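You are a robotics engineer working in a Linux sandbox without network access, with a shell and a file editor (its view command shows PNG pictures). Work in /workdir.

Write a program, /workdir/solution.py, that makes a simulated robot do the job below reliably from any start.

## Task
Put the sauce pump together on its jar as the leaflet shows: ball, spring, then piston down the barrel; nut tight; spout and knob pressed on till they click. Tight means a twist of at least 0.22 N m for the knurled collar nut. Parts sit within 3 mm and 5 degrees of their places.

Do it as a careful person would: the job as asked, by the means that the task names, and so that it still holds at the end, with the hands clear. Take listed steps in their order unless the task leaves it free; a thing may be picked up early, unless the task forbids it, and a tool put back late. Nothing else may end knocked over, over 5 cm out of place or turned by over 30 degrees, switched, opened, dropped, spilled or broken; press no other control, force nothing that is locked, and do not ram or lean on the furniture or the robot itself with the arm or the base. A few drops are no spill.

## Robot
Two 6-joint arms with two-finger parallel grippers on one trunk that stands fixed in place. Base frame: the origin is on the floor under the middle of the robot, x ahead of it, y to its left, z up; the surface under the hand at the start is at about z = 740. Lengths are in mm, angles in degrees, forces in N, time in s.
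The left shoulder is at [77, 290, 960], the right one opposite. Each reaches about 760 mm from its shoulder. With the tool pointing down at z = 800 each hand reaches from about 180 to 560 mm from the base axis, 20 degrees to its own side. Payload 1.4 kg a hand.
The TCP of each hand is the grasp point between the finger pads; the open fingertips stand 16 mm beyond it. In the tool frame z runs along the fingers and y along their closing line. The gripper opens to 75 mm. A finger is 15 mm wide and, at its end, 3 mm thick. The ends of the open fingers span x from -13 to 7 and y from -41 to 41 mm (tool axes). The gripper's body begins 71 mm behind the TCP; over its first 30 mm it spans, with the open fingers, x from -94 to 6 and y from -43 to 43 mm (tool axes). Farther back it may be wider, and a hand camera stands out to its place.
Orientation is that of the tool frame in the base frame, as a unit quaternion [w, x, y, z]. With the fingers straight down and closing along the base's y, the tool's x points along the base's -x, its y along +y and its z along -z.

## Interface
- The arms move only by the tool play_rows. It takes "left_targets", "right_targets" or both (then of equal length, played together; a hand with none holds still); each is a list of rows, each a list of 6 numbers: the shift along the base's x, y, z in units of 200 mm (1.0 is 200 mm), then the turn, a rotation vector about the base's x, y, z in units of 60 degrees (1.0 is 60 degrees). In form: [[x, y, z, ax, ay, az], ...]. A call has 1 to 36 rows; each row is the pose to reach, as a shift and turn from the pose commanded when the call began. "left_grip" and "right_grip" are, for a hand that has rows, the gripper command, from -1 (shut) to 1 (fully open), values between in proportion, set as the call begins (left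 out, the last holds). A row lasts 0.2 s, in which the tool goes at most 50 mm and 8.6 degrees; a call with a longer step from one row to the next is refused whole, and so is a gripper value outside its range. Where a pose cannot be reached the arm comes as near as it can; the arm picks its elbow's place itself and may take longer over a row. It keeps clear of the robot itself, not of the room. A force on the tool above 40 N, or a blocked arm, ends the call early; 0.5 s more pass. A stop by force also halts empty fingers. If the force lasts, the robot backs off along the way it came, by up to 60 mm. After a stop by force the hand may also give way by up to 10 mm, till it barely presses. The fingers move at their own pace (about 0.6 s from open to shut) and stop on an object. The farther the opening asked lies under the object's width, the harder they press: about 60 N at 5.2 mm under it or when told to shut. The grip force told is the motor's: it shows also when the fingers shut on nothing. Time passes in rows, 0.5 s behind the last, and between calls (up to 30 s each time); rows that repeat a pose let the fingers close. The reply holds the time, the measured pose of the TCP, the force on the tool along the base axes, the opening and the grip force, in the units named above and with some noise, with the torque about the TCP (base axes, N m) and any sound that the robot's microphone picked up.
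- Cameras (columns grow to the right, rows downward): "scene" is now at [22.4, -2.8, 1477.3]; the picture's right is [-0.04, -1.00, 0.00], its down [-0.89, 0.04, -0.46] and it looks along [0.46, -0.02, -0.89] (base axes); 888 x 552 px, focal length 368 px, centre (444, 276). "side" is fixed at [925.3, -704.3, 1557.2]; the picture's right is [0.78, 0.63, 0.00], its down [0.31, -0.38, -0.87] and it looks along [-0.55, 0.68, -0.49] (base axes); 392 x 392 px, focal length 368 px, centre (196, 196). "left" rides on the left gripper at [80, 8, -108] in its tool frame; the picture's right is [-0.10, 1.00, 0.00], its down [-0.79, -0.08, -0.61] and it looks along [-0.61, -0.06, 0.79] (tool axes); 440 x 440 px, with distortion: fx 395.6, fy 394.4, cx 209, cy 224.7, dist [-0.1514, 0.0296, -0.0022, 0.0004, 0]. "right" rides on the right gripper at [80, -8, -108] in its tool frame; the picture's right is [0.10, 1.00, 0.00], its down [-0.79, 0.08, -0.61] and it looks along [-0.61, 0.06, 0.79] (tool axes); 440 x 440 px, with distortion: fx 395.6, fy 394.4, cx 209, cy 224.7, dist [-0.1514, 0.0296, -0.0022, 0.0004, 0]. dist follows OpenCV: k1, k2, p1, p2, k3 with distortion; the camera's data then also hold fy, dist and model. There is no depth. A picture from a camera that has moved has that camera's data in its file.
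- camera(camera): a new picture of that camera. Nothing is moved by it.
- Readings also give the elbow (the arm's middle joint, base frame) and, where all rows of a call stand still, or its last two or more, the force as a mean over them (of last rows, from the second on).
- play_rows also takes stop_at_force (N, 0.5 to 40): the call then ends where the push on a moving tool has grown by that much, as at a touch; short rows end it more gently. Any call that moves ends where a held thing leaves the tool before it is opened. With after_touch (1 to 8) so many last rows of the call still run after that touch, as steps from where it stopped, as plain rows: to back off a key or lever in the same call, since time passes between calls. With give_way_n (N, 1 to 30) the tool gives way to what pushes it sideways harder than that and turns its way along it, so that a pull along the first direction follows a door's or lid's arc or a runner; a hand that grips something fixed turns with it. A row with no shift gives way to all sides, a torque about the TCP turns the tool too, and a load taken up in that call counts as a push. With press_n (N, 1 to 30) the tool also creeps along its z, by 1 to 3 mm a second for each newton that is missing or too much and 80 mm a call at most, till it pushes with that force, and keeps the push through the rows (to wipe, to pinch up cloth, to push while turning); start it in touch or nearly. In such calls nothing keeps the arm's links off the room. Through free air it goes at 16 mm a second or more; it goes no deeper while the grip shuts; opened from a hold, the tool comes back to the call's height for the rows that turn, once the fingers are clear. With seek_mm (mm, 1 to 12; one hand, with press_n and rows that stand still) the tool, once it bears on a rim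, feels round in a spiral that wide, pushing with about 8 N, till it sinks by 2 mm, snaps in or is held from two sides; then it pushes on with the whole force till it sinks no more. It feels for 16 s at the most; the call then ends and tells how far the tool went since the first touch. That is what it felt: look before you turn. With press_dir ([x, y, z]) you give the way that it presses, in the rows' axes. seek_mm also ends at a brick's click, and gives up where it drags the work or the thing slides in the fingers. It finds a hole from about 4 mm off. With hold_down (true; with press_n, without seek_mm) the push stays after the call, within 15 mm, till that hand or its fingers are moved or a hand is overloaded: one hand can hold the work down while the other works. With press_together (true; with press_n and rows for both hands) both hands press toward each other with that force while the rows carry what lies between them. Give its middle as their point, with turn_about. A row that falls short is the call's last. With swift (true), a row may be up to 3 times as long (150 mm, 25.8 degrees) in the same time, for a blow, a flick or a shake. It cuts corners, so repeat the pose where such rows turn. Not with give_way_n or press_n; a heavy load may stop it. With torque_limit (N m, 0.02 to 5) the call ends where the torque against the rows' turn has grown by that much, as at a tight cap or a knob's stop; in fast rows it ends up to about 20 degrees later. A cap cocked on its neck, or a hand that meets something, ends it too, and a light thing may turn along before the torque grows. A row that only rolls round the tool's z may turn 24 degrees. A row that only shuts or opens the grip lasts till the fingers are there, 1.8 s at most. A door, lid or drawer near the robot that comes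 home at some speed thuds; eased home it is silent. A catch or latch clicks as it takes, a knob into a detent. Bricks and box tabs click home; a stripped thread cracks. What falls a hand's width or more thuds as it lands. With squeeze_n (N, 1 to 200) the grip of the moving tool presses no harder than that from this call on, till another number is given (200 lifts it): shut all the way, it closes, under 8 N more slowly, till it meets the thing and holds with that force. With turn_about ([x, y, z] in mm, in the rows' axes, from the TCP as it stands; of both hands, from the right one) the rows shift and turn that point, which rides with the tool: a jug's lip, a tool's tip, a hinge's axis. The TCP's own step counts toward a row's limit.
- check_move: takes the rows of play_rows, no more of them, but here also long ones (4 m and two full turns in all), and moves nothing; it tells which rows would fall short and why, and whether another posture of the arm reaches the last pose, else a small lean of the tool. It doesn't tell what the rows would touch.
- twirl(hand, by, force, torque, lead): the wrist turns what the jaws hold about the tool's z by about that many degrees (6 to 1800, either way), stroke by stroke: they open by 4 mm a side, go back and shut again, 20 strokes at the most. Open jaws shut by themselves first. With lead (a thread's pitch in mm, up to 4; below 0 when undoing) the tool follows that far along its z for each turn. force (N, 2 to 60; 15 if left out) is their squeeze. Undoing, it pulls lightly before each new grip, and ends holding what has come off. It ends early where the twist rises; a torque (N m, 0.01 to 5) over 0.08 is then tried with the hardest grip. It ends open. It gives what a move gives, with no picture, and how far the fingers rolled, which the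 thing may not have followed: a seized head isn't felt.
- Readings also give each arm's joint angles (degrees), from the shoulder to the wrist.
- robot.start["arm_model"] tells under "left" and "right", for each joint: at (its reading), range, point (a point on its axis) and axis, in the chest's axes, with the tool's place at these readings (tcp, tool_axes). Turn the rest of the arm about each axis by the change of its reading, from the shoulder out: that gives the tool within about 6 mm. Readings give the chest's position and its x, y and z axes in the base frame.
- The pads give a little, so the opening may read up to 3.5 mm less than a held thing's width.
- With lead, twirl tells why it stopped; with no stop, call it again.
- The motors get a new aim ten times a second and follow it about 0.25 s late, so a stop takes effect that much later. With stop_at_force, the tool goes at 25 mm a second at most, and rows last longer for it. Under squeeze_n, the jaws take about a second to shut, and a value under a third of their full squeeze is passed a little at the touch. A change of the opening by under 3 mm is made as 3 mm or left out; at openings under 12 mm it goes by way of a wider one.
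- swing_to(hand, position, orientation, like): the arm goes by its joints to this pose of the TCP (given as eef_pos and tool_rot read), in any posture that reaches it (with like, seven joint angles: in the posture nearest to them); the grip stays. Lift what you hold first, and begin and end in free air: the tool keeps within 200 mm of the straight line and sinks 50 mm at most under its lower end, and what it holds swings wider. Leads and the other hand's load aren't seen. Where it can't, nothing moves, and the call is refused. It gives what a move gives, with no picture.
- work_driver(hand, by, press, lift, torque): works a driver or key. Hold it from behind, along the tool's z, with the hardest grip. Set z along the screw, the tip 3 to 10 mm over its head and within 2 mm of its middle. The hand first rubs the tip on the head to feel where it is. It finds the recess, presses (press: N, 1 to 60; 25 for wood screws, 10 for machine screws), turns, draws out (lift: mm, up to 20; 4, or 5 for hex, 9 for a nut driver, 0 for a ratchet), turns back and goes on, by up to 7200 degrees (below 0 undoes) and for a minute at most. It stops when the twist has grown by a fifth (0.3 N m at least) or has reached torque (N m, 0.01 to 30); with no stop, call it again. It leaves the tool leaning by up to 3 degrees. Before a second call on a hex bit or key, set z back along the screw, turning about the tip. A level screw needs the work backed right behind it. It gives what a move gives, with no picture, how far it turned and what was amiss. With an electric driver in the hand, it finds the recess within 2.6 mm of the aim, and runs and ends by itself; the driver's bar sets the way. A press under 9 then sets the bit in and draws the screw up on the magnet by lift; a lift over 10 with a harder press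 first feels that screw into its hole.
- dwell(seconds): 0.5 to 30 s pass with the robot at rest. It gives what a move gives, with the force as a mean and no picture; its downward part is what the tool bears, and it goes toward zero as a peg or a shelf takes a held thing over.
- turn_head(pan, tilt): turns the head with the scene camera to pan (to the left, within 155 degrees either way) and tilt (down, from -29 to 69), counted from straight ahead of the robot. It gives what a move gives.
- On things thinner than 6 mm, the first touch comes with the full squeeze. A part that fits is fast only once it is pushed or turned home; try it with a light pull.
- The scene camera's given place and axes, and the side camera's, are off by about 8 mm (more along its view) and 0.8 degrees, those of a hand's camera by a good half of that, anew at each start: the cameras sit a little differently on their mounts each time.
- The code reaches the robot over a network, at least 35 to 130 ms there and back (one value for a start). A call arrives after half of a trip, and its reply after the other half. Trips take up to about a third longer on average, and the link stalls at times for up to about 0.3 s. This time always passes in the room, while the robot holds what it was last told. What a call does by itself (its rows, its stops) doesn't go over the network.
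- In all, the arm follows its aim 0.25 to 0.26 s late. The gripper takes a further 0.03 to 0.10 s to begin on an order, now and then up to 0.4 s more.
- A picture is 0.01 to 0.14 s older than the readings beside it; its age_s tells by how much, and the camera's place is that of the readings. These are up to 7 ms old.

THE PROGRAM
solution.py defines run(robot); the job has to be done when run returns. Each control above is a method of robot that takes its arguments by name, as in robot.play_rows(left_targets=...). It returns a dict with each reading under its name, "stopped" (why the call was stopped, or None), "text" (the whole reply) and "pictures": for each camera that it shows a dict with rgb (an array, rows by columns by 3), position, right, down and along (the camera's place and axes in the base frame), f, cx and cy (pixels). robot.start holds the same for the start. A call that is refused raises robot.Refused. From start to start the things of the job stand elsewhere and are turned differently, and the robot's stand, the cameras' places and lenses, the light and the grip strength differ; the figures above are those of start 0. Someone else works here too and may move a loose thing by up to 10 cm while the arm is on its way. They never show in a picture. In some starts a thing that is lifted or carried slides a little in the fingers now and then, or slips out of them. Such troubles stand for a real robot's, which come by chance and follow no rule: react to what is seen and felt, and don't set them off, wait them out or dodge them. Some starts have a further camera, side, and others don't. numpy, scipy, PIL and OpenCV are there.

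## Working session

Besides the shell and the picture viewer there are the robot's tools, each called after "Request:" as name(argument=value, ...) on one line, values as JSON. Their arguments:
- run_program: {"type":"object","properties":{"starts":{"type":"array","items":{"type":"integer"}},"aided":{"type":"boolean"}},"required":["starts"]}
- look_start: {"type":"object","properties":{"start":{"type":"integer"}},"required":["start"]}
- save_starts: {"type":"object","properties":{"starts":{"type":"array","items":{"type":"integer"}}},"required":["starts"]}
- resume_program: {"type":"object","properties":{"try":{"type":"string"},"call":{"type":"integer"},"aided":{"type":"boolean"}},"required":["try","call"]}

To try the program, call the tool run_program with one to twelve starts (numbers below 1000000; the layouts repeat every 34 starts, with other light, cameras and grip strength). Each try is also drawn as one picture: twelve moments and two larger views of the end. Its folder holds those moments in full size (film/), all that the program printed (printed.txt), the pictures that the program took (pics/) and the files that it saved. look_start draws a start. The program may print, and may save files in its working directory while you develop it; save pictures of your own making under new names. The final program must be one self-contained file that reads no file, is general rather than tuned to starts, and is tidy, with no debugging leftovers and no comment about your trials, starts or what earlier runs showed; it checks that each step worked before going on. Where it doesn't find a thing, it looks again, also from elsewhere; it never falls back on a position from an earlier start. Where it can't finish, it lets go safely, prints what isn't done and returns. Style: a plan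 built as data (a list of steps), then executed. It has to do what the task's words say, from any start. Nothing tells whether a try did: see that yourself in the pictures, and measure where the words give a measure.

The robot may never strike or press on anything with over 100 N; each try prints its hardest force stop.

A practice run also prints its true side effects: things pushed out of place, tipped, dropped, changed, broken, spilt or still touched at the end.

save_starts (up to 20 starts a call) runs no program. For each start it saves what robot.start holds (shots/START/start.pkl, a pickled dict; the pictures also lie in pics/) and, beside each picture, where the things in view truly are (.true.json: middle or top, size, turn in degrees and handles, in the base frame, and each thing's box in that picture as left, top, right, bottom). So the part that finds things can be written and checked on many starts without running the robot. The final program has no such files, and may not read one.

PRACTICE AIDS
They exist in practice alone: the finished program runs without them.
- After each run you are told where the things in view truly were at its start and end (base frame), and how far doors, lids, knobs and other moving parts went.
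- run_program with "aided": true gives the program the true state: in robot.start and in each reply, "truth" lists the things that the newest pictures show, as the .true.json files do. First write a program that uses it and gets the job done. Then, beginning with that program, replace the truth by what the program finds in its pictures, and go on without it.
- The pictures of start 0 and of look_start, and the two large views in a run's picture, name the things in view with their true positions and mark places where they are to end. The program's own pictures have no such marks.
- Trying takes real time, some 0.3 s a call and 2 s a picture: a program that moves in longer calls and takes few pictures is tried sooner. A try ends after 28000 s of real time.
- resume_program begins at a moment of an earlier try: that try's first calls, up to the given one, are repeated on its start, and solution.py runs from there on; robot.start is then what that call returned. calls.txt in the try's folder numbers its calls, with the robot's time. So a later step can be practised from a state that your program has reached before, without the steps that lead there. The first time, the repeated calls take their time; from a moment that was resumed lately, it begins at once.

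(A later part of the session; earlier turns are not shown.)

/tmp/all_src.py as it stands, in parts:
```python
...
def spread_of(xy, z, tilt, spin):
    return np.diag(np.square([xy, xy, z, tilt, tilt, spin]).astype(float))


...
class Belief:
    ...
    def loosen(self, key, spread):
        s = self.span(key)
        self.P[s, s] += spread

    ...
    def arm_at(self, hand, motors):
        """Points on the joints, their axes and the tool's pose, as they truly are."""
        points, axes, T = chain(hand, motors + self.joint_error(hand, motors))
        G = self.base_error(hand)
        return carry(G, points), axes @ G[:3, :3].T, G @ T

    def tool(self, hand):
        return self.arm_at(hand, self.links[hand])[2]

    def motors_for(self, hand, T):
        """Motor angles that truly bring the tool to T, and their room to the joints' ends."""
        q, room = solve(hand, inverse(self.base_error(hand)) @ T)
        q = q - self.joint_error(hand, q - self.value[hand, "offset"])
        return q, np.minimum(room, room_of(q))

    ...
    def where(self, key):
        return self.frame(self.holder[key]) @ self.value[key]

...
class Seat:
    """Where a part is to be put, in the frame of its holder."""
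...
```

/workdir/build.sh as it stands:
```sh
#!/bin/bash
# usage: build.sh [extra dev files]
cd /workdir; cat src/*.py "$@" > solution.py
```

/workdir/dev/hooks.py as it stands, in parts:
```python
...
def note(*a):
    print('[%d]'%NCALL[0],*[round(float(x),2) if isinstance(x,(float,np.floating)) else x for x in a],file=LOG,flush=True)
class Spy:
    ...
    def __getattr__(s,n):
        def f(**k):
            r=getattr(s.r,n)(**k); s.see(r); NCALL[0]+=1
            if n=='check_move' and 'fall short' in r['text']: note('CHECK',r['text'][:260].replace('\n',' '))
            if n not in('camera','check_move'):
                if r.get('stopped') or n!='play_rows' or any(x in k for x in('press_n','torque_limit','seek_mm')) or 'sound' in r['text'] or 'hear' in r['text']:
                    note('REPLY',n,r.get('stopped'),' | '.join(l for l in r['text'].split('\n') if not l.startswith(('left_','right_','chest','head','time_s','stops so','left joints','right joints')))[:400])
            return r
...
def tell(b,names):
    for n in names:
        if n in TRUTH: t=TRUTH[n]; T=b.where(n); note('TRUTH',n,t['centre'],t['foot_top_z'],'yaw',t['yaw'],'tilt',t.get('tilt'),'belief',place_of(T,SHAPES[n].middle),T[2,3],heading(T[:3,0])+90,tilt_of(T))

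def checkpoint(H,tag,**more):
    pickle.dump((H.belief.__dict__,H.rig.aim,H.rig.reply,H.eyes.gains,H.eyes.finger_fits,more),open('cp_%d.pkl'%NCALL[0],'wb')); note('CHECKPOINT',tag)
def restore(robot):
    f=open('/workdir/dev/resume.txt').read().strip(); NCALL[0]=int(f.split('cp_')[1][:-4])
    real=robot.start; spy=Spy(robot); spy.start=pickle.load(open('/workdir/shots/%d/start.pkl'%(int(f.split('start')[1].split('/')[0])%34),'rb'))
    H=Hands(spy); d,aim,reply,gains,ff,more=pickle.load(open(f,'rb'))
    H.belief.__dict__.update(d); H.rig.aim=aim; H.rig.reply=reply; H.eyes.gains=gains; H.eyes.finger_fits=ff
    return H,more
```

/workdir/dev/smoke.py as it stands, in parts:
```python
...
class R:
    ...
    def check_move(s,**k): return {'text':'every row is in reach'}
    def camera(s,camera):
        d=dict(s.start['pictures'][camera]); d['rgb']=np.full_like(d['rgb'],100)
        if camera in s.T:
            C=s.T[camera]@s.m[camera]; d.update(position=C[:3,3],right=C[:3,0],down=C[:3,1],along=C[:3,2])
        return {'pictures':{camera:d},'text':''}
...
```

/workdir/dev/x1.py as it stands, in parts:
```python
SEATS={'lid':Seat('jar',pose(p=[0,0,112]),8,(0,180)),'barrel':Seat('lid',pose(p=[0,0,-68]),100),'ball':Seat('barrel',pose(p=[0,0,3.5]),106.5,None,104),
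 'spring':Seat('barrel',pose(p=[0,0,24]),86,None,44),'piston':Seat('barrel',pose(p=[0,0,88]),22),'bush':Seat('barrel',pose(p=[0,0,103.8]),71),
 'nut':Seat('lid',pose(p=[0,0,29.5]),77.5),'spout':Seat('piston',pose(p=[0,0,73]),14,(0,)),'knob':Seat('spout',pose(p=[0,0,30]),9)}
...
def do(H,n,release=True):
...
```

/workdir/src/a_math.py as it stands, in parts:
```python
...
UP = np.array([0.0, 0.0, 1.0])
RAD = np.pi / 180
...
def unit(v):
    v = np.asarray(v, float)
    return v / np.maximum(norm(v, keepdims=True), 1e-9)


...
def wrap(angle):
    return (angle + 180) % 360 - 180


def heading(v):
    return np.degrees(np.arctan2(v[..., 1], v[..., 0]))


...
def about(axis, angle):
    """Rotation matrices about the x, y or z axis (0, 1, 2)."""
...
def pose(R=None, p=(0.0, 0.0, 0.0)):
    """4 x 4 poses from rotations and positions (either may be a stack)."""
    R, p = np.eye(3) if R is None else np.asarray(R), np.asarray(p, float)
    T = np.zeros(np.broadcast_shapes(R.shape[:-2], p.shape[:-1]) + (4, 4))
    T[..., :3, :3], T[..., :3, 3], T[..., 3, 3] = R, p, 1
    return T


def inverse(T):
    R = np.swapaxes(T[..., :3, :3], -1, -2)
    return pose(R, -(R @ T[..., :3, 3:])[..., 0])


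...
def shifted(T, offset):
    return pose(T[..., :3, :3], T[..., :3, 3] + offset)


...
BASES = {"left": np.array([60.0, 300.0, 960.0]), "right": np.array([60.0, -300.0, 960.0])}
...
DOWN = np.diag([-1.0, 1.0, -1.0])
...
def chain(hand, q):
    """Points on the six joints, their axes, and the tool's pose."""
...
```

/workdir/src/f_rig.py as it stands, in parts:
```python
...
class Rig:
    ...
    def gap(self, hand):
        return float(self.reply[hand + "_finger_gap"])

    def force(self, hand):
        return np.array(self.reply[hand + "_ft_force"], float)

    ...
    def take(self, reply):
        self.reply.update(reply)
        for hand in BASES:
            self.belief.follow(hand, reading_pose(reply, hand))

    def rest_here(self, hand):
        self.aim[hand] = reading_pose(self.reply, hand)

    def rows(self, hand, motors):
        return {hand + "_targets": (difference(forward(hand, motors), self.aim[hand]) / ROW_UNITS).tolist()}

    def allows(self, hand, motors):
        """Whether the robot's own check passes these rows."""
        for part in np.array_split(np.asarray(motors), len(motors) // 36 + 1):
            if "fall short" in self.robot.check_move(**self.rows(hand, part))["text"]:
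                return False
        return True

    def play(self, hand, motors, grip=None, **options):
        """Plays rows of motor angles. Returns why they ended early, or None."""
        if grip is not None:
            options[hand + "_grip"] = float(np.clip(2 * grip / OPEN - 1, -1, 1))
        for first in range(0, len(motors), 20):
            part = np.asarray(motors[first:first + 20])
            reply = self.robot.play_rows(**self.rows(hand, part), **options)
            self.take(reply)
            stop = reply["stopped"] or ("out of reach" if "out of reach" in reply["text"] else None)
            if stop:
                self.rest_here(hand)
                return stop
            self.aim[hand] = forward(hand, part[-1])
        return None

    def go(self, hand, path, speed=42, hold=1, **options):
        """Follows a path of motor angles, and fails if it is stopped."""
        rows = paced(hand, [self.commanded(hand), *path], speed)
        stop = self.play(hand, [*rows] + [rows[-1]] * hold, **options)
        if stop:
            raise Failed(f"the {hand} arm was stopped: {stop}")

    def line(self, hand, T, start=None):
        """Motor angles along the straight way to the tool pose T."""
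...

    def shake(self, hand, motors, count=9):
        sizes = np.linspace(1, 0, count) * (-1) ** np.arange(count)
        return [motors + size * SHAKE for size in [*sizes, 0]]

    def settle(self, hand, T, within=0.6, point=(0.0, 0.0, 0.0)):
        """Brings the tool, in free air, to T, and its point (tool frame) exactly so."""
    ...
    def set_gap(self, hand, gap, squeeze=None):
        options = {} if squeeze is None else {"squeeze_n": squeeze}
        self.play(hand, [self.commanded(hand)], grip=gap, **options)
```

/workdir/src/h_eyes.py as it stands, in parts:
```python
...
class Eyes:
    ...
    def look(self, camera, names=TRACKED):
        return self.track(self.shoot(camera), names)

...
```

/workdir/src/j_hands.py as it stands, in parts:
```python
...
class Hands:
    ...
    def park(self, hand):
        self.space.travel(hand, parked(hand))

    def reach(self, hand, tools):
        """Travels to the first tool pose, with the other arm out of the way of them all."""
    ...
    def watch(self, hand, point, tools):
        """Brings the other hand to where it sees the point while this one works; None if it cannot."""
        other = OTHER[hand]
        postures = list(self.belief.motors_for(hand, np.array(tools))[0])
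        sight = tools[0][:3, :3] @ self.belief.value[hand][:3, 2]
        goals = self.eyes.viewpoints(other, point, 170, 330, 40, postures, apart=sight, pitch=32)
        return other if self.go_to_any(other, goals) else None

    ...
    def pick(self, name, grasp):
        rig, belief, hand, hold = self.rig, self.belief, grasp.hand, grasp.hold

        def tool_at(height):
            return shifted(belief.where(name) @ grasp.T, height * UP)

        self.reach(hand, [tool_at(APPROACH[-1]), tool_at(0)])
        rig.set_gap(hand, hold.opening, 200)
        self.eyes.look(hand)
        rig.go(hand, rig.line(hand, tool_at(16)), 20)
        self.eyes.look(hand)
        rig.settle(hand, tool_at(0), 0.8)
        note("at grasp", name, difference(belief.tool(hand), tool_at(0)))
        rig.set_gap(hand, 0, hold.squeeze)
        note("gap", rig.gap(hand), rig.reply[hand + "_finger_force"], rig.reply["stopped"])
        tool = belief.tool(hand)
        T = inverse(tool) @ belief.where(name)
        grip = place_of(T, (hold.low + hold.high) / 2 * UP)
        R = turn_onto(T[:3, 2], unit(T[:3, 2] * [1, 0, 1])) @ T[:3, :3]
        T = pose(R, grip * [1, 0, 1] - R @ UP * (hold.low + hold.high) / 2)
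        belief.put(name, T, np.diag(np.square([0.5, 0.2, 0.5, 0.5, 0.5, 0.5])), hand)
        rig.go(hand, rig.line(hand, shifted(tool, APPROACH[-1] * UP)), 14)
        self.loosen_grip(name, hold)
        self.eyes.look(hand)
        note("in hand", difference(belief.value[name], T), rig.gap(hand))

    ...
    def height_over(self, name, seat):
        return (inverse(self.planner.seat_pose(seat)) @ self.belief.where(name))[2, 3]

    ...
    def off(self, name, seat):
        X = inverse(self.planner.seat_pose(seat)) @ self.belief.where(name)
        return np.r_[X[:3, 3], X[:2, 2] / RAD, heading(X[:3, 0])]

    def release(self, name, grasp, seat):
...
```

```bash
cd /workdir; python3 - <<'E'
s=open('src/f_rig.py').read()
a=s.index("        for part in np.array_split(np.asarray(motors)"); b=s.index("    def play(")
s=s[:a]+'''        some = np.unique(np.linspace(0, len(motors) - 1, 36).astype(int))
        return "fall short" not in self.robot.check_move(**self.rows(hand, motors[some]))["text"]

'''+s[b:]
s=s.replace('''    def shake(self''','''    def rise(self, hand, height, speed=14, **options):
        """Goes straight up, and back toward the shoulder only if the reach ends."""
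        T = self.belief.tool(hand)
        heights = np.linspace(0, height, 9)[1:]
        inward = unit((BASES[hand] - T[:3, 3]) * [1, 1, 0])
        path = []
        for h in heights:
            motors, room = self.belief.motors_for(hand, shifted(T, h * UP))
            if room < 0:
                break
            path.append(motors)
        if path:
            self.go(hand, path, speed, **options)

    def shake(self''').replace('''"""Goes straight up, and back toward the shoulder only if the reach ends."""''','''"""Goes straight up, as far as the arm reaches."""''').replace('''        inward = unit((BASES[hand] - T[:3, 3]) * [1, 1, 0])
''','')
open('src/f_rig.py','w').write(s)
s=open('src/j_hands.py').read()
s=s.replace('''        tool = belief.tool(hand)
        rig.go(hand, rig.line(hand, shifted(tool, max(seat.mouth - X[2, 3], 20) * UP * 0 + 22 * UP)), 14)
''','''        rig.rise(hand, 22)
''')
open('src/j_hands.py','w').write(s)
E
cat > dev/e2.py <<'E'
def run(robot):
    H,_=restore(robot); b=H.belief; rig=H.rig; h='left'
    az=heading(b.where('nut')[:3,3]-BASES[h])
    def at(z): return pose(about(2,az)@DOWN,b.where('nut')[:3,3]+z*UP)
    H.reach(h,[at(60),at(28)]); rig.set_gap(h,75,200)
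    o=H.watch(h,at(0)[:3,3],[at(60),at(28)])
    H.eyes.look(h); rig.settle(h,at(28),.6)
    checkpoint(H,'around nut')
    for k in range(8):
        r=H.rig.robot.twirl(hand=h,by=180,force=15,torque=0.06,lead=3); rig.take(r); rig.rest_here(h)
        note(r['left_eef_pos'],r['left_moment'],r['left_ft_force'],r['left_finger_gap'],r['time_s'])
        b.loosen('nut',spread_of(.5,2,.5,.5)); b.loosen('jar',spread_of(2,.01,.01,8))
        H.eyes.look(o,['jar','lid','nut']); tell(b,['nut','jar'])
E
echo /workdir/runs/014_start2/cp_274.pkl > dev/resume.txt; ./build.sh dev/hooks.py dev/x1.py dev/e2.py
```

```text
(no output)
```

Request:
resume_program(try="014_start2", call=274, aided=true)

```text
start 2: the program ran to its end; ended at 835 s after 26 calls; force stops 0; side effects: pump nut is still touched; picture: runs/015_start2/film.png
truly, at the start (base frame, mm): sauce pump jar middle [298.0, 121.0, 810.0], turned -17.0 degrees; pump lid middle [478.0, 456.0, 766.0], turned -99.0 degrees; pump barrel middle [220.0, 304.0, 805.0], turned -90.0 degrees; steel valve ball middle [278.0, 283.0, 772.0], turned -87.0 degrees; pump spring middle [328.0, 328.0, 782.0], turned -166.0 degrees; pump piston middle [373.0, -1.0, 793.0], turned 114.0 degrees; yellow guide bush middle [475.0, 149.0, 762.0], turned 178.0 degrees; knurled collar nut middle [257.0, -120.0, 765.0], turned 65.0 degrees; pump spout middle [431.0, -195.0, 779.0], turned -67.0 degrees; brown pump knob middle [335.0, -111.0, 760.0], turned -151.0 degrees; green pump board middle [365.0, 127.0, 759.0], turned -87.0 degrees; sauce pump leaflet middle [718.0, 399.0, 873.0], turned -77.0 degrees
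truly, at the end (base frame, mm): sauce pump jar middle [298.0, 121.0, 810.0], turned -17.0 degrees; pump lid middle [299.0, 121.0, 878.0], turned 163.0 degrees; pump barrel middle [298.0, 121.0, 849.0], turned -166.0 degrees; pump spring middle [298.0, 122.0, 850.0], turned 146.0 degrees; pump piston middle [298.0, 121.0, 925.0], turned 114.0 degrees; yellow guide bush middle [298.0, 121.0, 910.0], turned 174.0 degrees; knurled collar nut middle [299.0, 121.0, 907.0], turned 65.0 degrees; pump spout middle [431.0, -195.0, 779.0], turned -67.0 degrees; brown pump knob middle [335.0, -111.0, 760.0], turned -151.0 degrees; green pump board middle [365.0, 127.0, 759.0], turned -87.0 degrees
```

```bash
cd /workdir; r=$(ls -d runs/* | tail -1); grep -v pic $r/log.txt | cut -c1-330
```

```text
[284] CHECKPOINT around nut
[285] REPLY twirl the twist at the wrist rose to the torque asked for fingers rolled: 25.0 | strokes: 2 | stopped: the twist at the wrist rose to the torque asked for
[285] [292.4, 124.5, 912.2] [-0.01, 0.02, 0.01] [0.1, -0.4, -0.9] 74.9 533.3
[286] TRUTH nut [297.0, 121.0, 907.0] [892.0, 923.0] yaw 66.0 tilt 0 belief [297.  117.1 907. ] 891.47 117.88 0.34
[286] TRUTH jar [298.0, 121.0, 810.0] [750.0, 870.0] yaw -17.0 tilt 0 belief [295.4 117.8 810. ] 749.99 -14.27 0.05
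[287] REPLY twirl None fingers rolled: 18.0 | strokes: 3
[287] [291.2, 127.1, 905.6] [-0.01, -0.02, -0.01] [-0.4, 0.3, -0.1] 74.9 598.1
[288] TRUTH nut [297.0, 122.0, 907.0] [891.0, 922.0] yaw 51.0 tilt 0 belief [295.8 116.8 907.4] 891.89 117.79 1.7
[288] TRUTH jar [298.0, 121.0, 810.0] [750.0, 870.0] yaw -17.0 tilt 0 belief [294.8 117.5 810. ] 749.99 -14.27 0.05
[289] REPLY twirl the arm has no room for the strokes fingers rolled: 3.0 | strokes: 3 | stopped: the arm has no room for the strokes
[289] [287.7, 124.5, 888.0] [0.05, 0.03, 0.07] [-0.6, 0.1, 1.5] 53.6 653.9
[290] TRUTH nut [298.0, 120.0, 907.0] [891.0, 922.0] yaw 53.0 tilt 0 belief [297.9 117.5 907.4] 891.94 115.42 2.29
[290] TRUTH jar [298.0, 121.0, 810.0] [750.0, 870.0] yaw -17.0 tilt 0 belief [298.3 117.1 810. ] 749.99 -16.66 0.05
[291] REPLY twirl None fingers rolled: 3.0 | strokes: 3
[291] [283.1, 127.5, 889.2] [-0.07, 0.05, 0.0] [0.5, 1.5, 1.6] 74.9 715.8
[292] TRUTH nut [298.0, 120.0, 907.0] [891.0, 922.0] yaw 56.0 tilt 0 belief [300.1 117.9 907.9] 892.38 114.83 2.93
[292] TRUTH jar [298.0, 121.0, 810.0] [750.0, 870.0] yaw -17.0 tilt 0 belief [299.6 118.6 810. ] 750.0 -17.4 0.06
[293] REPLY twirl None fingers rolled: 3.0 | strokes: 3
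[293] [277.9, 128.8, 890.3] [-0.04, 0.04, -0.07] [1.3, 0.4, 0.9] 74.5 777.1
[294] TRUTH nut [298.0, 120.0, 907.0] [891.0, 922.0] yaw 61.0 tilt 0 belief [299.9 120.4 907.7] 892.21 114.94 2.13
[294] TRUTH jar [298.0, 121.0, 810.0] [750.0, 870.0] yaw -17.0 tilt 0 belief [300.2 119.2 810. ] 750.01 -17.58 0.06
[295] REPLY twirl the grip shut on nothing fingers rolled: 0.0 | strokes: 0 | stopped: the grip shut on nothing
[295] [260.7, 126.3, 889.5] [0.03, 0.01, 0.06] [0.2, -0.6, -0.5] 0.0 829.6
[296] TRUTH nut [299.0, 121.0, 907.0] [892.0, 923.0] yaw 65.0 tilt 0 belief [301.2 121.9 907.9] 892.38 110.54 2.14
[296] TRUTH jar [298.0, 121.0, 810.0] [750.0, 870.0] yaw -17.0 tilt 0 belief [301.4 120.8 810. ] 749.98 -22.0 0.06
[297] REPLY twirl the jaws are shut, and hold nothing fingers rolled: 0.0 | strokes: 0 | stopped: the jaws are shut, and hold nothing
[297] [260.7, 126.3, 889.4] [0.0, 0.01, 0.04] [-0.5, -1.0, 0.2] 0.0 832.5
[298] TRUTH nut [299.0, 121.0, 907.0] [892.0, 923.0] yaw 65.0 tilt 0 belief [296.  121.7 908. ] 892.5 115.3 1.49
[298] TRUTH jar [298.0, 121.0, 810.0] [750.0, 870.0] yaw -17.0 tilt 0 belief [297.2 120.7 810. ] 749.98 -17.34 0.06
[299] REPLY twirl the jaws are shut, and hold nothing fingers rolled: 0.0 | strokes: 0 | stopped: the jaws are shut, and hold nothing
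[299] [260.7, 126.3, 889.4] [0.04, -0.04, 0.02] [-0.3, -0.7, 0.9] 0.0 835.3
[300] TRUTH nut [299.0, 121.0, 907.0] [892.0, 923.0] yaw 65.0 tilt 0 belief [294.8 119.7 907.7] 892.19 117.53 1.35
[300] TRUTH jar [298.0, 121.0, 810.0] [750.0, 870.0] yaw -17.0 tilt 0 belief [294.8 119.7 810. ] 749.98 -15.16 0.06
```

```bash
cd /workdir; cat > dev/e2.py <<'E'
def run(robot):
    H,_=restore(robot); b=H.belief; rig=H.rig; h='left'
    az=heading(b.where('nut')[:3,3]-BASES[h]); c=b.where('nut')[:3,3].copy()
    def at(z,a=0): return pose(about(2,az+float(a))@DOWN,c+z*UP)
    H.reach(h,[at(60,45),at(28,45)]); rig.set_gap(h,75,200)
    o=H.watch(h,at(0)[:3,3],[at(60),at(28)])
    H.eyes.look(h)
    def st(tag):
        T=b.tool(h); note(tag,T[:3,3]-c,'yaw %.1f'%wrap(heading(-T[:3,0])-az),'M',np.array(rig.reply[h+'_moment'])*100,'F',rig.force(h),rig.gap(h),rig.reply[h+'_finger_force'])
    z=28
    for k in range(5):
        rig.settle(h,at(z,45),.6); rig.set_gap(h,0,15); st('shut')
        for a in (30,0,-30):
            rig.go(h,rig.line(h,at(z-1,a)),30); st(a)
            if k<2: rig.robot.camera(camera=o); tell(b,['nut'])
        rig.set_gap(h,75,200)
        rig.robot.camera(camera=o); tell(b,['nut','jar'])
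        rig.go(h,b.motors_for(h,np.array([at(z,a) for a in(-15,0,15,30,45)]))[0],42)
E
./build.sh dev/hooks.py dev/x1.py dev/e2.py
```

```text
(no output)
```

Request:
resume_program(try="014_start2", call=274, aided=true)

```text
start 2: the program ran to its end; ended at 594 s after 63 calls; force stops 0; side effects: none; picture: runs/016_start2/film.png
truly, at the start (base frame, mm): sauce pump jar middle [298.0, 121.0, 810.0], turned -17.0 degrees; pump lid middle [478.0, 456.0, 766.0], turned -99.0 degrees; pump barrel middle [220.0, 304.0, 805.0], turned -90.0 degrees; steel valve ball middle [278.0, 283.0, 772.0], turned -87.0 degrees; pump spring middle [328.0, 328.0, 782.0], turned -166.0 degrees; pump piston middle [373.0, -1.0, 793.0], turned 114.0 degrees; yellow guide bush middle [475.0, 149.0, 762.0], turned 178.0 degrees; knurled collar nut middle [257.0, -120.0, 765.0], turned 65.0 degrees; pump spout middle [431.0, -195.0, 779.0], turned -67.0 degrees; brown pump knob middle [335.0, -111.0, 760.0], turned -151.0 degrees; green pump board middle [365.0, 127.0, 759.0], turned -87.0 degrees; sauce pump leaflet middle [718.0, 399.0, 873.0], turned -77.0 degrees
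truly, at the end (base frame, mm): sauce pump jar middle [298.0, 121.0, 810.0], turned -17.0 degrees; pump lid middle [298.0, 121.0, 878.0], turned 163.0 degrees; pump piston middle [297.0, 121.0, 925.0], turned 128.0 degrees; yellow guide bush middle [297.0, 121.0, 910.0], turned -180.0 degrees; knurled collar nut middle [298.0, 121.0, 904.0], turned 84.0 degrees; pump spout middle [431.0, -195.0, 779.0], turned -67.0 degrees; brown pump knob middle [335.0, -111.0, 760.0], turned -151.0 degrees; green pump board middle [365.0, 127.0, 759.0], turned -87.0 degrees
```

```bash
cd /workdir; r=$(ls -d runs/* | tail -1); grep -v pic $r/log.txt | sed 's/belief.*//' | cut -c1-200
```

```text
[285] shut [ 0.3 -0.1 27.7] yaw 44.9 M [-2. -2.  0.] F [-0.2  0.6 -0.2] 55.5 9.0
[286] 30 [ 0.8  0.6 27.7] yaw 31.5 M [25. -4. 10.] F [-0.9 -0.5 -0.1] 55.5 9.4
[287] TRUTH nut [297.0, 121.0, 907.0] [892.0, 923.0] yaw 79.0 tilt 0 
[288] 0 [ 0.4  0.3 27.2] yaw 1.3 M [ 7. -6.  7.] F [-4.5  3.  -0.5] 55.5 8.7
[289] TRUTH nut [297.0, 121.0, 907.0] [891.0, 922.0] yaw 49.0 tilt 0 
[290] -30 [ 0.9  0.3 27.3] yaw -29.1 M [  0. -18.   5.] F [ 0.4 -0.3  1. ] 55.5 9.0
[291] TRUTH nut [298.0, 121.0, 907.0] [891.0, 923.0] yaw 19.0 tilt 0 
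[293] TRUTH nut [298.0, 121.0, 907.0] [891.0, 922.0] yaw 19.0 tilt 0 
[293] TRUTH jar [298.0, 121.0, 810.0] [750.0, 870.0] yaw -17.0 tilt 0 
[296] shut [-0.3  0.2 27.9] yaw 44.9 M [ 8. -2. -3.] F [-0.7  1.  -0.1] 54.3 16.6
[297] 30 [-0.6  0.5 27.6] yaw 30.8 M [ 4. -9.  3.] F [-6.   3.9 -0.1] 54.3 16.4
[298] TRUTH nut [298.0, 121.0, 907.0] [891.0, 922.0] yaw 5.0 tilt 0 
[299] 0 [-0.4  1.2 27.1] yaw 0.9 M [  8. -12.   6.] F [-3.   1.2  0.2] 54.3 16.8
[300] TRUTH nut [298.0, 121.0, 906.0] [891.0, 922.0] yaw -25.0 tilt 0 
[301] -30 [-0.1  0.8 27. ] yaw -29.1 M [-2.  9. 10.] F [ 1.7 -1.8  2.5] 54.3 16.2
[302] TRUTH nut [298.0, 121.0, 906.0] [890.0, 922.0] yaw -55.0 tilt 0 
[304] TRUTH nut [298.0, 121.0, 906.0] [891.0, 922.0] yaw -55.0 tilt 0 
[304] TRUTH jar [298.0, 121.0, 810.0] [750.0, 870.0] yaw -17.0 tilt 0 
[310] shut [-0.1 -0.  27.9] yaw 44.9 M [ 2. -7. -1.] F [ 0.  -0.2  0.2] 55.5 16.1
[311] 30 [-0.3  1.  27.6] yaw 31.0 M [  7. -12.   8.] F [-1.6  0.6 -0.1] 55.5 16.4
[312] 0 [-0.6  1.1 27.3] yaw 0.8 M [-7. -3.  9.] F [-1.2  2.5  0.5] 55.5 16.4
[313] -30 [ 0.1  1.1 27.4] yaw -28.8 M [ -5. -16.   6.] F [ 0.3  0.9 -0.1] 55.5 16.2
[315] TRUTH nut [298.0, 121.0, 905.0] [890.0, 921.0] yaw -129.0 tilt 0 
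[315] TRUTH jar [298.0, 121.0, 810.0] [750.0, 870.0] yaw -17.0 tilt 0 
[321] shut [ 0.2 -0.2 28.3] yaw 45.0 M [ 2. -6. -1.] F [-2.3  0.1  0.6] 54.0 17.5
[322] 30 [ 0.3  0.5 28. ] yaw 30.7 M [ 8. -4.  9.] F [-2.6  0.2  0.3] 54.0 17.3
[323] 0 [ 0.3  0.5 27.7] yaw 1.0 M [-1. -1.  5.] F [-0.1  0.8  1.2] 54.0 17.3
[324] -30 [ 0.5  0.5 27.4] yaw -28.9 M [-7. -9. 10.] F [-0.3  0.1  0.6] 54.0 17.2
[326] TRUTH nut [298.0, 121.0, 905.0] [889.0, 920.0] yaw 158.0 tilt 0 
[326] TRUTH jar [298.0, 121.0, 810.0] [750.0, 870.0] yaw -17.0 tilt 0 
[331] shut [ 0.   0.2 28.2] yaw 44.8 M [-1.  1.  5.] F [-1.4  0.3 -0.8] 55.9 10.3
[332] 30 [ 0.6  0.9 28. ] yaw 30.9 M [ 19. -11.   7.] F [-1.8  0.5  0.3] 55.9 10.4
[333] 0 [-0.   0.7 27.5] yaw 0.8 M [ 1. -2.  7.] F [-0.3 -0.4  0.3] 55.9 10.3
[334] -30 [ 0.3  0.9 27.3] yaw -28.9 M [  0. -23.   4.] F [ 1.8 -1.3  0.4] 55.9 10.3
[336] TRUTH nut [298.0, 121.0, 904.0] [889.0, 920.0] yaw 84.0 tilt 0 
[336] TRUTH jar [298.0, 121.0, 810.0] [750.0, 870.0] yaw -17.0 tilt 0 
```

```bash
cd /workdir; python3 - <<'E'
s=open('dev/e2.py').read()
s=s[:s.index("    z=28")]+'''    z=28; total=0
    for k in range(11):
        rig.settle(h,at(z,75),.8); rig.set_gap(h,0,18)
        ms=[]
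        for a in (50,25,0,-25,-50,-75):
            z-=25/120
            rig.go(h,rig.line(h,at(z-.5,a)),42,hold=2); ms.append('%.0f/%.1f'%(rig.reply[h+'_moment'][2]*100,wrap(heading(-b.tool(h)[:3,0])-az)-a)); total+=25
            if rig.reply[h+'_moment'][2]>.16: rig.robot.camera(camera=o); ms.append('nut %s jar %s'%(TRUTH['nut']['yaw'],TRUTH['jar']['yaw']))
            if abs(TRUTH['jar']['yaw']+17)>6 or rig.reply[h+'_moment'][2]>.5: break
        note(total,ms,rig.gap(h),rig.reply[h+'_finger_force'])
        rig.set_gap(h,75,200)
        rig.robot.camera(camera=o); tell(b,['nut','jar'])
        if a!=-75: break
        rig.go(h,b.motors_for(h,np.array([at(z,a) for a in(-50,-25,0,25,50,75)]))[0],42)
    checkpoint(H,'end')
'''
s=s.replace("at(60,45),at(28,45)","at(60,75),at(28,75)").replace("[at(60),at(28)]","[at(28,a) for a in (0,75,-75,40,-40)]")
open('dev/e2.py','w').write(s)
E
./build.sh dev/hooks.py dev/x1.py dev/e2.py
```

```text
(no output)
```

Request:
resume_program(try="014_start2", call=274, aided=true)

```text
start 2: the program ran to its end; ended at 695 s after 108 calls; force stops 0; side effects: none; picture: runs/017_start2/film.png
truly, at the start (base frame, mm): sauce pump jar middle [298.0, 121.0, 810.0], turned -17.0 degrees; pump lid middle [478.0, 456.0, 766.0], turned -99.0 degrees; pump barrel middle [220.0, 304.0, 805.0], turned -90.0 degrees; steel valve ball middle [278.0, 283.0, 772.0], turned -87.0 degrees; pump spring middle [328.0, 328.0, 782.0], turned -166.0 degrees; pump piston middle [373.0, -1.0, 793.0], turned 114.0 degrees; yellow guide bush middle [475.0, 149.0, 762.0], turned 178.0 degrees; knurled collar nut middle [257.0, -120.0, 765.0], turned 65.0 degrees; pump spout middle [431.0, -195.0, 779.0], turned -67.0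 degrees; brown pump knob middle [335.0, -111.0, 760.0], turned -151.0 degrees; green pump board middle [365.0, 127.0, 759.0], turned -87.0 degrees; sauce pump leaflet middle [718.0, 399.0, 873.0], turned -77.0 degrees
truly, at the end (base frame, mm): sauce pump jar middle [298.0, 121.0, 810.0], turned -17.0 degrees; pump lid middle [298.0, 121.0, 878.0], turned 163.0 degrees; pump piston middle [297.0, 121.0, 925.0], turned 127.0 degrees; yellow guide bush middle [297.0, 121.0, 910.0], turned 179.0 degrees; knurled collar nut middle [298.0, 121.0, 898.0], turned 78.0 degrees; pump spout middle [431.0, -195.0, 779.0], turned -67.0 degrees; brown pump knob middle [335.0, -111.0, 760.0], turned -151.0 degrees; green pump board middle [365.0, 127.0, 759.0], turned -87.0 degrees
```

```bash
cd /workdir; r=$(ls -d runs/* | tail -1); grep -v pic $r/log.txt | sed 's/belief.*//' | grep -v "jar .*yaw -17" | cut -c1-250
```

```text
[291] 150 ['7/1.3', '7/1.1', '4/0.9', '8/0.9', '5/0.8', '7/1.0'] 55.1 16.6
[293] TRUTH nut [298.0, 121.0, 906.0] [891.0, 922.0] yaw -56.0 tilt 0 
[305] 300 ['6/1.1', '7/0.9', '4/1.1', '9/1.0', '7/1.0', '2/0.7'] 55.5 16.8
[307] TRUTH nut [298.0, 121.0, 905.0] [889.0, 920.0] yaw 155.0 tilt 0 
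[318] 450 ['8/0.8', '7/0.9', '6/0.8', '0/1.0', '7/0.8', '6/0.9'] 55.5 15.3
[320] TRUTH nut [298.0, 121.0, 904.0] [888.0, 919.0] yaw 6.0 tilt 0 
[331] 600 ['3/0.9', '7/0.6', '3/0.8', '6/1.1', '9/1.0', '7/0.9'] 55.5 16.2
[333] TRUTH nut [298.0, 121.0, 902.0] [887.0, 918.0] yaw -143.0 tilt 0 
[343] 750 ['8/0.8', '4/1.2', '9/0.9', '4/1.0', '1/1.0', '7/1.0'] 55.5 15.7
[345] TRUTH nut [298.0, 121.0, 901.0] [886.0, 917.0] yaw 68.0 tilt 0 
[356] 900 ['5/0.7', '5/1.1', '3/0.8', '3/1.1', '7/0.9', '7/1.0'] 55.5 14.2
[358] TRUTH nut [298.0, 121.0, 900.0] [884.0, 915.0] yaw -81.0 tilt 0 
[368] 1050 ['5/0.9', '7/1.0', '9/0.7', '6/0.9', '8/1.0', '9/1.0'] 55.5 16.1
[370] TRUTH nut [298.0, 121.0, 899.0] [883.0, 914.0] yaw 130.0 tilt 0 
[380] 1125 ['5/1.1', '35/3.2', 'nut 84.0 jar -17.0', '81/5.9', 'nut 78.0 jar -17.0'] 54.3 19.7
[382] TRUTH nut [298.0, 121.0, 898.0] [883.0, 914.0] yaw 78.0 tilt 0 
[382] CHECKPOINT end
```

```bash
cd /workdir
cat > dev/e3.py <<'E'
def run(robot):
    H,_=restore(robot); b=H.belief; rig=H.rig
    P=b.where('piston'); R=inverse(P)[:3,:3]@b.where('jar')[:3,:3]
    SEATS['spout']=Seat('piston',pose(about(2,heading(R[:,0])),[0,0,73]),14,(0,))
    for n,parent in (('spout','piston'),('knob','spout')):
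        g,cams,tool_at=do(H,n,False); h=g.hand; seat=SEATS[n]
        T0=tool_at(0)
        for d in range(0,60,5):
            rig.go(h,rig.line(h,shifted(T0,-d*UP)),10,hold=2)
            rig.robot.camera(camera=cams[-1])
            note(d,H.off(n,seat),rig.force(h),rig.gap(h),[(m,TRUTH[m]['foot_top_z']) for m in(n,parent)])
            if 'click' in rig.reply['text'] or rig.force(h)[2]>33: break
        rig.go(h,rig.line(h,shifted(T0,1*UP)),10,hold=2); rig.robot.camera(camera=cams[-1])
        note('back',H.off(n,seat),rig.force(h),rig.gap(h),[(m,TRUTH[m]['foot_top_z']) for m in(n,parent)])
        H.release(n,g,seat)
        for c in cams: H.eyes.look(c)
        tell(b,[n,parent])
E
./build.sh dev/hooks.py dev/x1.py dev/e3.py
```

```text
(no output)
```

Request:
resume_program(try="014_start2", call=274, aided=true)

```text
start 2: the program crashed; ended at 601 s after 78 calls; force stops 0; side effects: none; picture: runs/018_start2/film.png
truly, at the start (base frame, mm): sauce pump jar middle [298.0, 121.0, 810.0], turned -17.0 degrees; pump lid middle [478.0, 456.0, 766.0], turned -99.0 degrees; pump barrel middle [220.0, 304.0, 805.0], turned -90.0 degrees; steel valve ball middle [278.0, 283.0, 772.0], turned -87.0 degrees; pump spring middle [328.0, 328.0, 782.0], turned -166.0 degrees; pump piston middle [373.0, -1.0, 793.0], turned 114.0 degrees; yellow guide bush middle [475.0, 149.0, 762.0], turned 178.0 degrees; knurled collar nut middle [257.0, -120.0, 765.0], turned 65.0 degrees; pump spout middle [431.0, -195.0, 779.0], turned -67.0 degrees; brown pump knob middle [335.0, -111.0, 760.0], turned -151.0 degrees; green pump board middle [365.0, 127.0, 759.0], turned -87.0 degrees; sauce pump leaflet middle [718.0, 399.0, 873.0], turned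 -77.0 degrees
truly, at the end (base frame, mm): sauce pump jar middle [298.0, 121.0, 810.0], turned -17.0 degrees; pump lid middle [298.0, 122.0, 878.0], turned 163.0 degrees; pump piston middle [298.0, 122.0, 926.0], turned 132.0 degrees; yellow guide bush middle [298.0, 122.0, 910.0], turned -176.0 degrees; knurled collar nut middle [298.0, 122.0, 907.0], turned 93.0 degrees; pump spout middle [285.0, 80.0, 968.0], turned -17.0 degrees; brown pump knob middle [335.0, -111.0, 760.0], turned -151.0 degrees
Traceback (most recent call last):
  File "solution.py", line 1885, in run
    g,cams,tool_at=do(H,n,False); h=g.hand; seat=SEATS[n]
                   ~~^^^^^^^^^^^
  File "solution.py", line 1874, in do
    H.pick(n,g); cams,tool_at=H.insert(n,g,seat)
    ~~~~~~^^^^^
  File "solution.py", line 1708, in pick
    self.reach(hand, [tool_at(APPROACH[-1]), tool_at(0)])
    ~~~~~~~~~~^^^^^^^^^^^^^^^^^^^^^^^^^^^^^^^^^^^^^^^^^^^
  File "solution.py", line 1683, in reach
    self.space.travel(hand, motors[0])
    ~~~~~~~~~~~~~~~~~^^^^^^^^^^^^^^^^^
  File "solution.py", line 1310, in travel
    self.rig.go(hand, [leg], hold=int(leg is goal), **options)
    ~~~~~~~~~~~^^^^^^^^^^^^^^^^^^^^^^^^^^^^^^^^^^^^^^^^^^^^^^^
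  File "solution.py", line 1150, in go
    raise Failed(f"the {hand} arm was stopped: {stop}")
<run_path>.Failed: the left arm was stopped: out of reach
```

```bash
cd /workdir; r=$(ls -d runs/* | tail -1); grep -v "pic\|miss" $r/log.txt | cut -c1-200
```

```text
[274] == spout right 0.67 lean 28.0 w 26 to piston
[281] at grasp spout [-0.3  0.2  0.6 -0.  -0.1  0.1]
[282] gap 24.7 57.9 None
[284] in hand [-0.7  0.   0.  -0.  -1.1 -0.7] 24.7
[313] before entry [-0.2 -0.2 17.5  0.4 -0.1 -0.1] drop 0.0
[314] entry [ 0.1 -0.4  5.7 -1.1  0.3 -0.1] [-2.  -4.1 -1.9]
[315] down [-0.5 -0.2 -1.4 -0.   0.  -0. ] [1.5 2.6 2.1]
[317] 0 [-0.5 -0.2 -1.3 -0.   0.  -0. ] [-1.3  0.7  0.4] 24.7 [('spout', [950.0, 993.0]), ('piston', [882.0, 969.0])]
[319] 5 [-2.1  0.1 -1.5  0.4 -0.1 -0. ] [1.8 3.  2.6] 24.7 [('spout', [949.0, 993.0]), ('piston', [882.0, 969.0])]
[321] 10 [-2.7  0.3 -1.7  0.9 -0.2 -0. ] [1.1 2.5 4.4] 24.7 [('spout', [948.0, 993.0]), ('piston', [882.0, 969.0])]
[323] 15 [-3.   0.7 -2.1  1.5 -0.4 -0.1] [0.2 1.  5.7] 24.7 [('spout', [947.0, 993.0]), ('piston', [882.0, 969.0])]
[325] 20 [-4.5  0.6 -2.3  2.  -0.4 -0. ] [0.  1.5 6.9] 24.7 [('spout', [946.0, 994.0]), ('piston', [882.0, 970.0])]
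[327] 25 [-4.5  0.6 -2.7  2.2 -0.5  0.1] [0.  1.5 8.6] 24.7 [('spout', [946.0, 994.0]), ('piston', [882.0, 970.0])]
[329] 30 [-3.9  0.6 -3.1  2.8 -0.6  0. ] [-0.7 -1.   9. ] 24.7 [('spout', [945.0, 994.0]), ('piston', [882.0, 970.0])]
[331] 35 [-4.4  0.6 -3.4  3.3 -0.7  0. ] [-2.1 -1.5  9.9] 24.7 [('spout', [944.0, 994.0]), ('piston', [882.0, 970.0])]
[333] 40 [-4.3  0.6 -4.   3.9 -0.8  0.1] [-1.9 -3.6  9.9] 24.7 [('spout', [943.0, 994.0]), ('piston', [882.0, 969.0])]
[335] 45 [-5.9  0.9 -4.1  4.  -0.9  0.1] [-0.4 -1.7 12.4] 24.7 [('spout', [942.0, 994.0]), ('piston', [882.0, 969.0])]
[337] 50 [-5.8  0.9 -4.6  4.5 -1.   0. ] [-2.5 -5.  13.6] 24.7 [('spout', [941.0, 994.0]), ('piston', [882.0, 969.0])]
[339] 55 [-5.7  1.  -5.2  4.8 -1.1 -0. ] [-1.7 -3.7 15. ] 24.7 [('spout', [941.0, 994.0]), ('piston', [882.0, 969.0])]
[341] back [-0.6 -0.9 -0.7  0.   0.1  0. ] [-1.  -2.5 -1.1] 24.7 [('spout', [951.0, 994.0]), ('piston', [882.0, 970.0])]
[345] TRUTH spout [285.0, 80.0, 968.0] [941.0, 995.0] yaw -17.0 tilt 8 belief [284.9  81.1 971.7] 953.88 -18.29 2.51
[345] TRUTH piston [298.0, 122.0, 926.0] [882.0, 970.0] yaw 132.0 tilt 1 belief [296.2 119.8 926. ] 882.48 102.94 0.01
[345] == knob left 1.76 lean 20.0 w 35.8 to spout
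```

```bash
cd /workdir; sed -i "s/or 'sound' in r\['text'\]/or 'out of reach' in r['text'] or 'sound' in r['text']/" dev/hooks.py; cat > dev/e3.py <<'E'
KP=np.array([80,80,80,10,10,10.])
def run(robot):
    H,_=restore(robot); b=H.belief; rig=H.rig; data=[]
    P=b.where('piston'); R=inverse(P)[:3,:3]@b.where('jar')[:3,:3]
    SEATS['spout']=Seat('piston',pose(about(2,heading(R[:,0])),[0,0,73]),14,(0,))
    for n,parent in (('spout','piston'),('knob','spout')):
        g,cams,tool_at=do(H,n,False); h=g.hand; seat=SEATS[n]
        q0=b.motors_for(h,tool_at(H.height_over(n,seat)))[0]
        pts,axes,T=b.arm_at(h,q0); c=b.where(n)[:3,3]+14*UP
        arm=np.cross(axes,(c-pts)/1000)@(-UP)
        for F in (4,8,12,16,20,24,28,32):
            q=q0+arm*F/KP/RAD
            rig.go(h,[q],10,hold=2); txt=rig.reply['text']
            p_,a_,T_=chain(h,b.motors[h]); J=np.c_[np.cross(a_,(T_[:3,3]-p_)/1000),a_]
            tau=-J@np.r_[rig.force(h),rig.reply[h+'_moment']]
            rig.robot.camera(camera=cams[-1])
            note(F,H.off(n,seat),rig.force(h),'tau',tau,'lag',q-b.motors[h],[(m,TRUTH[m]['foot_top_z']) for m in(n,parent)])
            if 'click' in txt or rig.force(h)[2]>33: break
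        rig.go(h,[q0],10,hold=2); rig.robot.camera(camera=cams[-1])
        note('back',H.off(n,seat),rig.force(h),rig.gap(h),[(m,TRUTH[m]['foot_top_z']) for m in(n,parent)])
        H.release(n,g,seat)
        for c in cams: H.eyes.look(c)
        tell(b,[n,parent]); H.park(h)
E
./build.sh dev/hooks.py dev/x1.py dev/e3.py
```

```text
(no output)
```

Request:
resume_program(try="014_start2", call=274, aided=true)

```text
start 2: the program ran to its end; ended at 687 s after 130 calls; force stops 0; side effects: none; picture: runs/019_start2/film.png
truly, at the start (base frame, mm): sauce pump jar middle [298.0, 121.0, 810.0], turned -17.0 degrees; pump lid middle [478.0, 456.0, 766.0], turned -99.0 degrees; pump barrel middle [220.0, 304.0, 805.0], turned -90.0 degrees; steel valve ball middle [278.0, 283.0, 772.0], turned -87.0 degrees; pump spring middle [328.0, 328.0, 782.0], turned -166.0 degrees; pump piston middle [373.0, -1.0, 793.0], turned 114.0 degrees; yellow guide bush middle [475.0, 149.0, 762.0], turned 178.0 degrees; knurled collar nut middle [257.0, -120.0, 765.0], turned 65.0 degrees; pump spout middle [431.0, -195.0, 779.0], turned -67.0 degrees; brown pump knob middle [335.0, -111.0, 760.0], turned -151.0 degrees; green pump board middle [365.0, 127.0, 759.0], turned -87.0 degrees; sauce pump leaflet middle [718.0, 399.0, 873.0], turned -77.0 degrees
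truly, at the end (base frame, mm): sauce pump jar middle [298.0, 121.0, 810.0], turned -17.0 degrees; pump lid middle [297.0, 120.0, 878.0], turned 163.0 degrees; pump piston middle [296.0, 119.0, 926.0], turned 128.0 degrees; yellow guide bush middle [296.0, 120.0, 910.0], turned -177.0 degrees; knurled collar nut middle [297.0, 120.0, 907.0], turned 93.0 degrees; pump spout middle [284.0, 78.0, 971.0], turned -16.0 degrees; brown pump knob middle [407.0, 202.0, 760.0], turned 79.0 degrees; green pump board middle [365.0, 127.0, 759.0], turned -87.0 degrees
```

```bash
cd /workdir; r=$(ls -d runs/* | tail -1); grep -v "pic\|miss" $r/log.txt | cut -c1-250
```

```text
[274] == spout right 0.67 lean 28.0 w 26 to piston
[281] at grasp spout [-0.5  0.4  0.8  0.3 -0.1 -0.1]
[282] gap 24.7 58.2 None
[284] in hand [-1.6  0.1  1.4  0.7  0.3 -0.5] 24.7
[313] before entry [-0.5  0.1 20.   0.5 -0.   0. ] drop 0.0
[314] entry [ 0.1  0.1  7.3 -0.8  0.2  0. ] [0.7 3.  1.2]
[315] down [-0.7  0.4 -1.4 -0.1  0.1  0. ] [0.6 2.  1.7]
[317] 4 [ 0.7  0.4 -2.6 -0.2  0.  -0.1] [-1.9 -0.6  3.2] tau [-0.7  1.5  0.8 -0.1 -0.2  0.1] lag [0.  1.2 0.9 1.8 0.  0.1] [('spout', [950.0, 993.0]), ('piston', [882.0, 969.0])]
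[319] 8 [ 1.7  0.2 -3.6 -0.5  0.1 -0. ] [-1.3 -2.   5.8] tau [-0.1  2.8  1.5 -0.  -0.  -0. ] lag [ 0.   2.5  1.7  3.5 -0.  -0.1] [('spout', [951.0, 993.0]), ('piston', [882.0, 969.0])]
[321] 12 [ 2.1 -0.8 -4.7 -0.6  0.3  0.1] [-0.5 -1.1  9.7] tau [ 0.   4.5  3.   0.5 -0.   0. ] lag [ 0.1  3.8  2.5  5.4 -0.3 -0.1] [('spout', [950.0, 992.0]), ('piston', [882.0, 969.0])]
[322] REPLY play_rows None heard: snap
[323] 16 [ 4.  -1.4 -7.3 -1.2  0.5  0.2] [-0.9 -1.5 13. ] tau [-0.   6.   4.   0.7 -0.   0. ] lag [ 0.1  4.9  3.3  7.  -0.4 -0.1] [('spout', [950.0, 991.0]), ('piston', [882.0, 969.0])]
[325] 20 [ 4.6 -1.6 -8.1 -1.3  0.5  0.2] [-2.  -1.  17.2] tau [-0.6  7.9  5.3  0.9 -0.3  0. ] lag [ 0.   6.3  4.   8.9 -0.4  0. ] [('spout', [950.0, 991.0]), ('piston', [882.0, 969.0])]
[327] 24 [  6.2  -2.  -10.9  -1.8   0.7   0.2] [ 0.3  0.7 21.9] tau [-0.  10.   7.4  1.9 -0.1  0. ] lag [ 0.   7.4  4.7 10.7 -0.4  0. ] [('spout', [950.0, 991.0]), ('piston', [882.0, 969.0])]
[329] 28 [  6.5  -2.5 -16.   -2.6   1.    0.2] [-0.9 -0.7 23.3] tau [-0.2 10.8  7.5  1.6 -0.1  0. ] lag [ 0.   7.8  6.1 12.1 -0.5  0.1] [('spout', [950.0, 991.0]), ('piston', [882.0, 969.0])]
[331] 32 [  7.   -3.4 -17.2  -2.7   1.    0.2] [ 0.   1.8 26.8] tau [-0.4 12.3  9.2  2.5 -0.2  0. ] lag [-0.1  9.2  6.7 14.1 -0.5  0.2] [('spout', [950.0, 991.0]), ('piston', [882.0, 969.0])]
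[334] back [ 1.3 -0.6 -3.  -0.4  0.1 -0. ] [-0.6 -2.  -2.1] 24.7 [('spout', [950.0, 992.0]), ('piston', [882.0, 969.0])]
[338] TRUTH spout [284.0, 78.0, 971.0] [950.0, 992.0] yaw -16.0 tilt 1 belief [285.2  82.6 971. ] 950.97 -17.1 1.52
[338] TRUTH piston [296.0, 119.0, 926.0] [882.0, 969.0] yaw 128.0 tilt 1 belief [296.1 119.8 926.1] 882.63 103.73 0.04
[342] == knob left 1.5 lean 10.0 w 35.8 to spout
[354] at grasp knob [-0.4  0.2 -0.9  0.   0.2 -0. ]
[355] gap 35.0 58.0 None
[357] in hand [-0.9 -0.   0.3 -0.   0.7 -0. ] 35.0
[378] before entry [ -0.4  -0.5  13.9  -0.6  -0.8 131.7] drop 0.0
[379] entry [  0.2   1.5   9.2  -0.2   0.3 131.7] [-1.6  1.   3.3]
[381] 4 [ -0.5   0.1   9.2  -0.1   0.4 131.8] [1.7 0.2 5.6] tau [-0.3  1.5  1.7  0.3 -0.1  0. ] lag [-0.1  0.4  1.1 -0.3  0.3  0.3] [('knob', [991.0, 1012.0]), ('spout', [950.0, 992.0])]
[383] 8 [ -1.3  -0.    8.7   0.2   0.3 131.8] [ 0.8 -0.7  8.9] tau [0.1 2.4 2.4 0.2 0.2 0. ] lag [-0.1  1.4  1.6 -0.1  0.1  0.3] [('knob', [991.0, 1012.0]), ('spout', [950.0, 991.0])]
[385] 12 [ -1.5  -1.    8.6   0.1   0.2 132. ] [ 0.8 -0.2 12.7] tau [-0.1  3.4  3.3  0.1  0.1 -0. ] lag [-0.1  2.5  1.9  0.2  0.1  0.1] [('knob', [991.0, 1012.0]), ('spout', [950.0, 991.0])]
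[387] 16 [ -1.2  -1.    8.2   0.1   0.3 131.9] [-0.5  0.4 15.3] tau [ 0.   4.2  3.6 -0.2  0.2 -0. ] lag [-0.1  3.2  2.7  0.3  0.3  0.2] [('knob', [991.0, 1012.0]), ('spout', [950.0, 991.0])]
[389] 20 [ -1.2  -1.1   7.8   0.    0.2 131.9] [ 1.3 -0.1 18.8] tau [-0.2  5.1  4.9  0.2  0.1 -0.1] lag [-0.1  4.2  3.2  0.6  0.3  0.2] [('knob', [991.0, 1012.0]), ('spout', [950.0, 991.0])]
[391] 24 [ -1.1  -1.1   7.3   0.1   0.4 131.9] [ 0.7  0.8 21.7] tau [-0.3  6.   5.4 -0.   0.1  0. ] lag [-0.   4.7  4.1  0.5  0.3  0.2] [('knob', [991.0, 1012.0]), ('spout', [950.0, 991.0])]
[393] 28 [ -1.2  -2.4   3.5   0.4   1.1 132. ] [ 1.   0.2 24. ] tau [-0.2  6.6  6.   0.   0.2 -0. ] lag [ 0.   5.2  4.3  0.7  0.3 -0. ] [('knob', [991.0, 1012.0]), ('spout', [949.0, 992.0])]
[395] 32 [ -0.8  -2.6   2.4   0.3   1.2 131.9] [ 1.8  0.1 28.2] tau [-0.3  7.8  7.3  0.3  0.2 -0. ] lag [-0.1  5.9  4.8  0.9  0.5  0.1] [('knob', [991.0, 1012.0]), ('spout', [949.0, 992.0])]
[397] back [  0.3  -0.7   9.6  -0.3  -0.2 131.9] [ 0.9 -1.1  2.4] 35.0 [('knob', [991.0, 1012.0]), ('spout', [950.0, 992.0])]
[399] REPLY play_rows None heard: thud
[401] TRUTH knob [407.0, 202.0, 760.0] [750.0, 770.0] yaw 79.0 tilt 180 belief [295.2 120.9 992.5] 982.67 115.29 2.1
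[401] TRUTH spout [284.0, 78.0, 971.0] [949.0, 992.0] yaw -16.0 tilt 1 belief [285.   80.4 971.8] 952.46 -16.63 0.41
```

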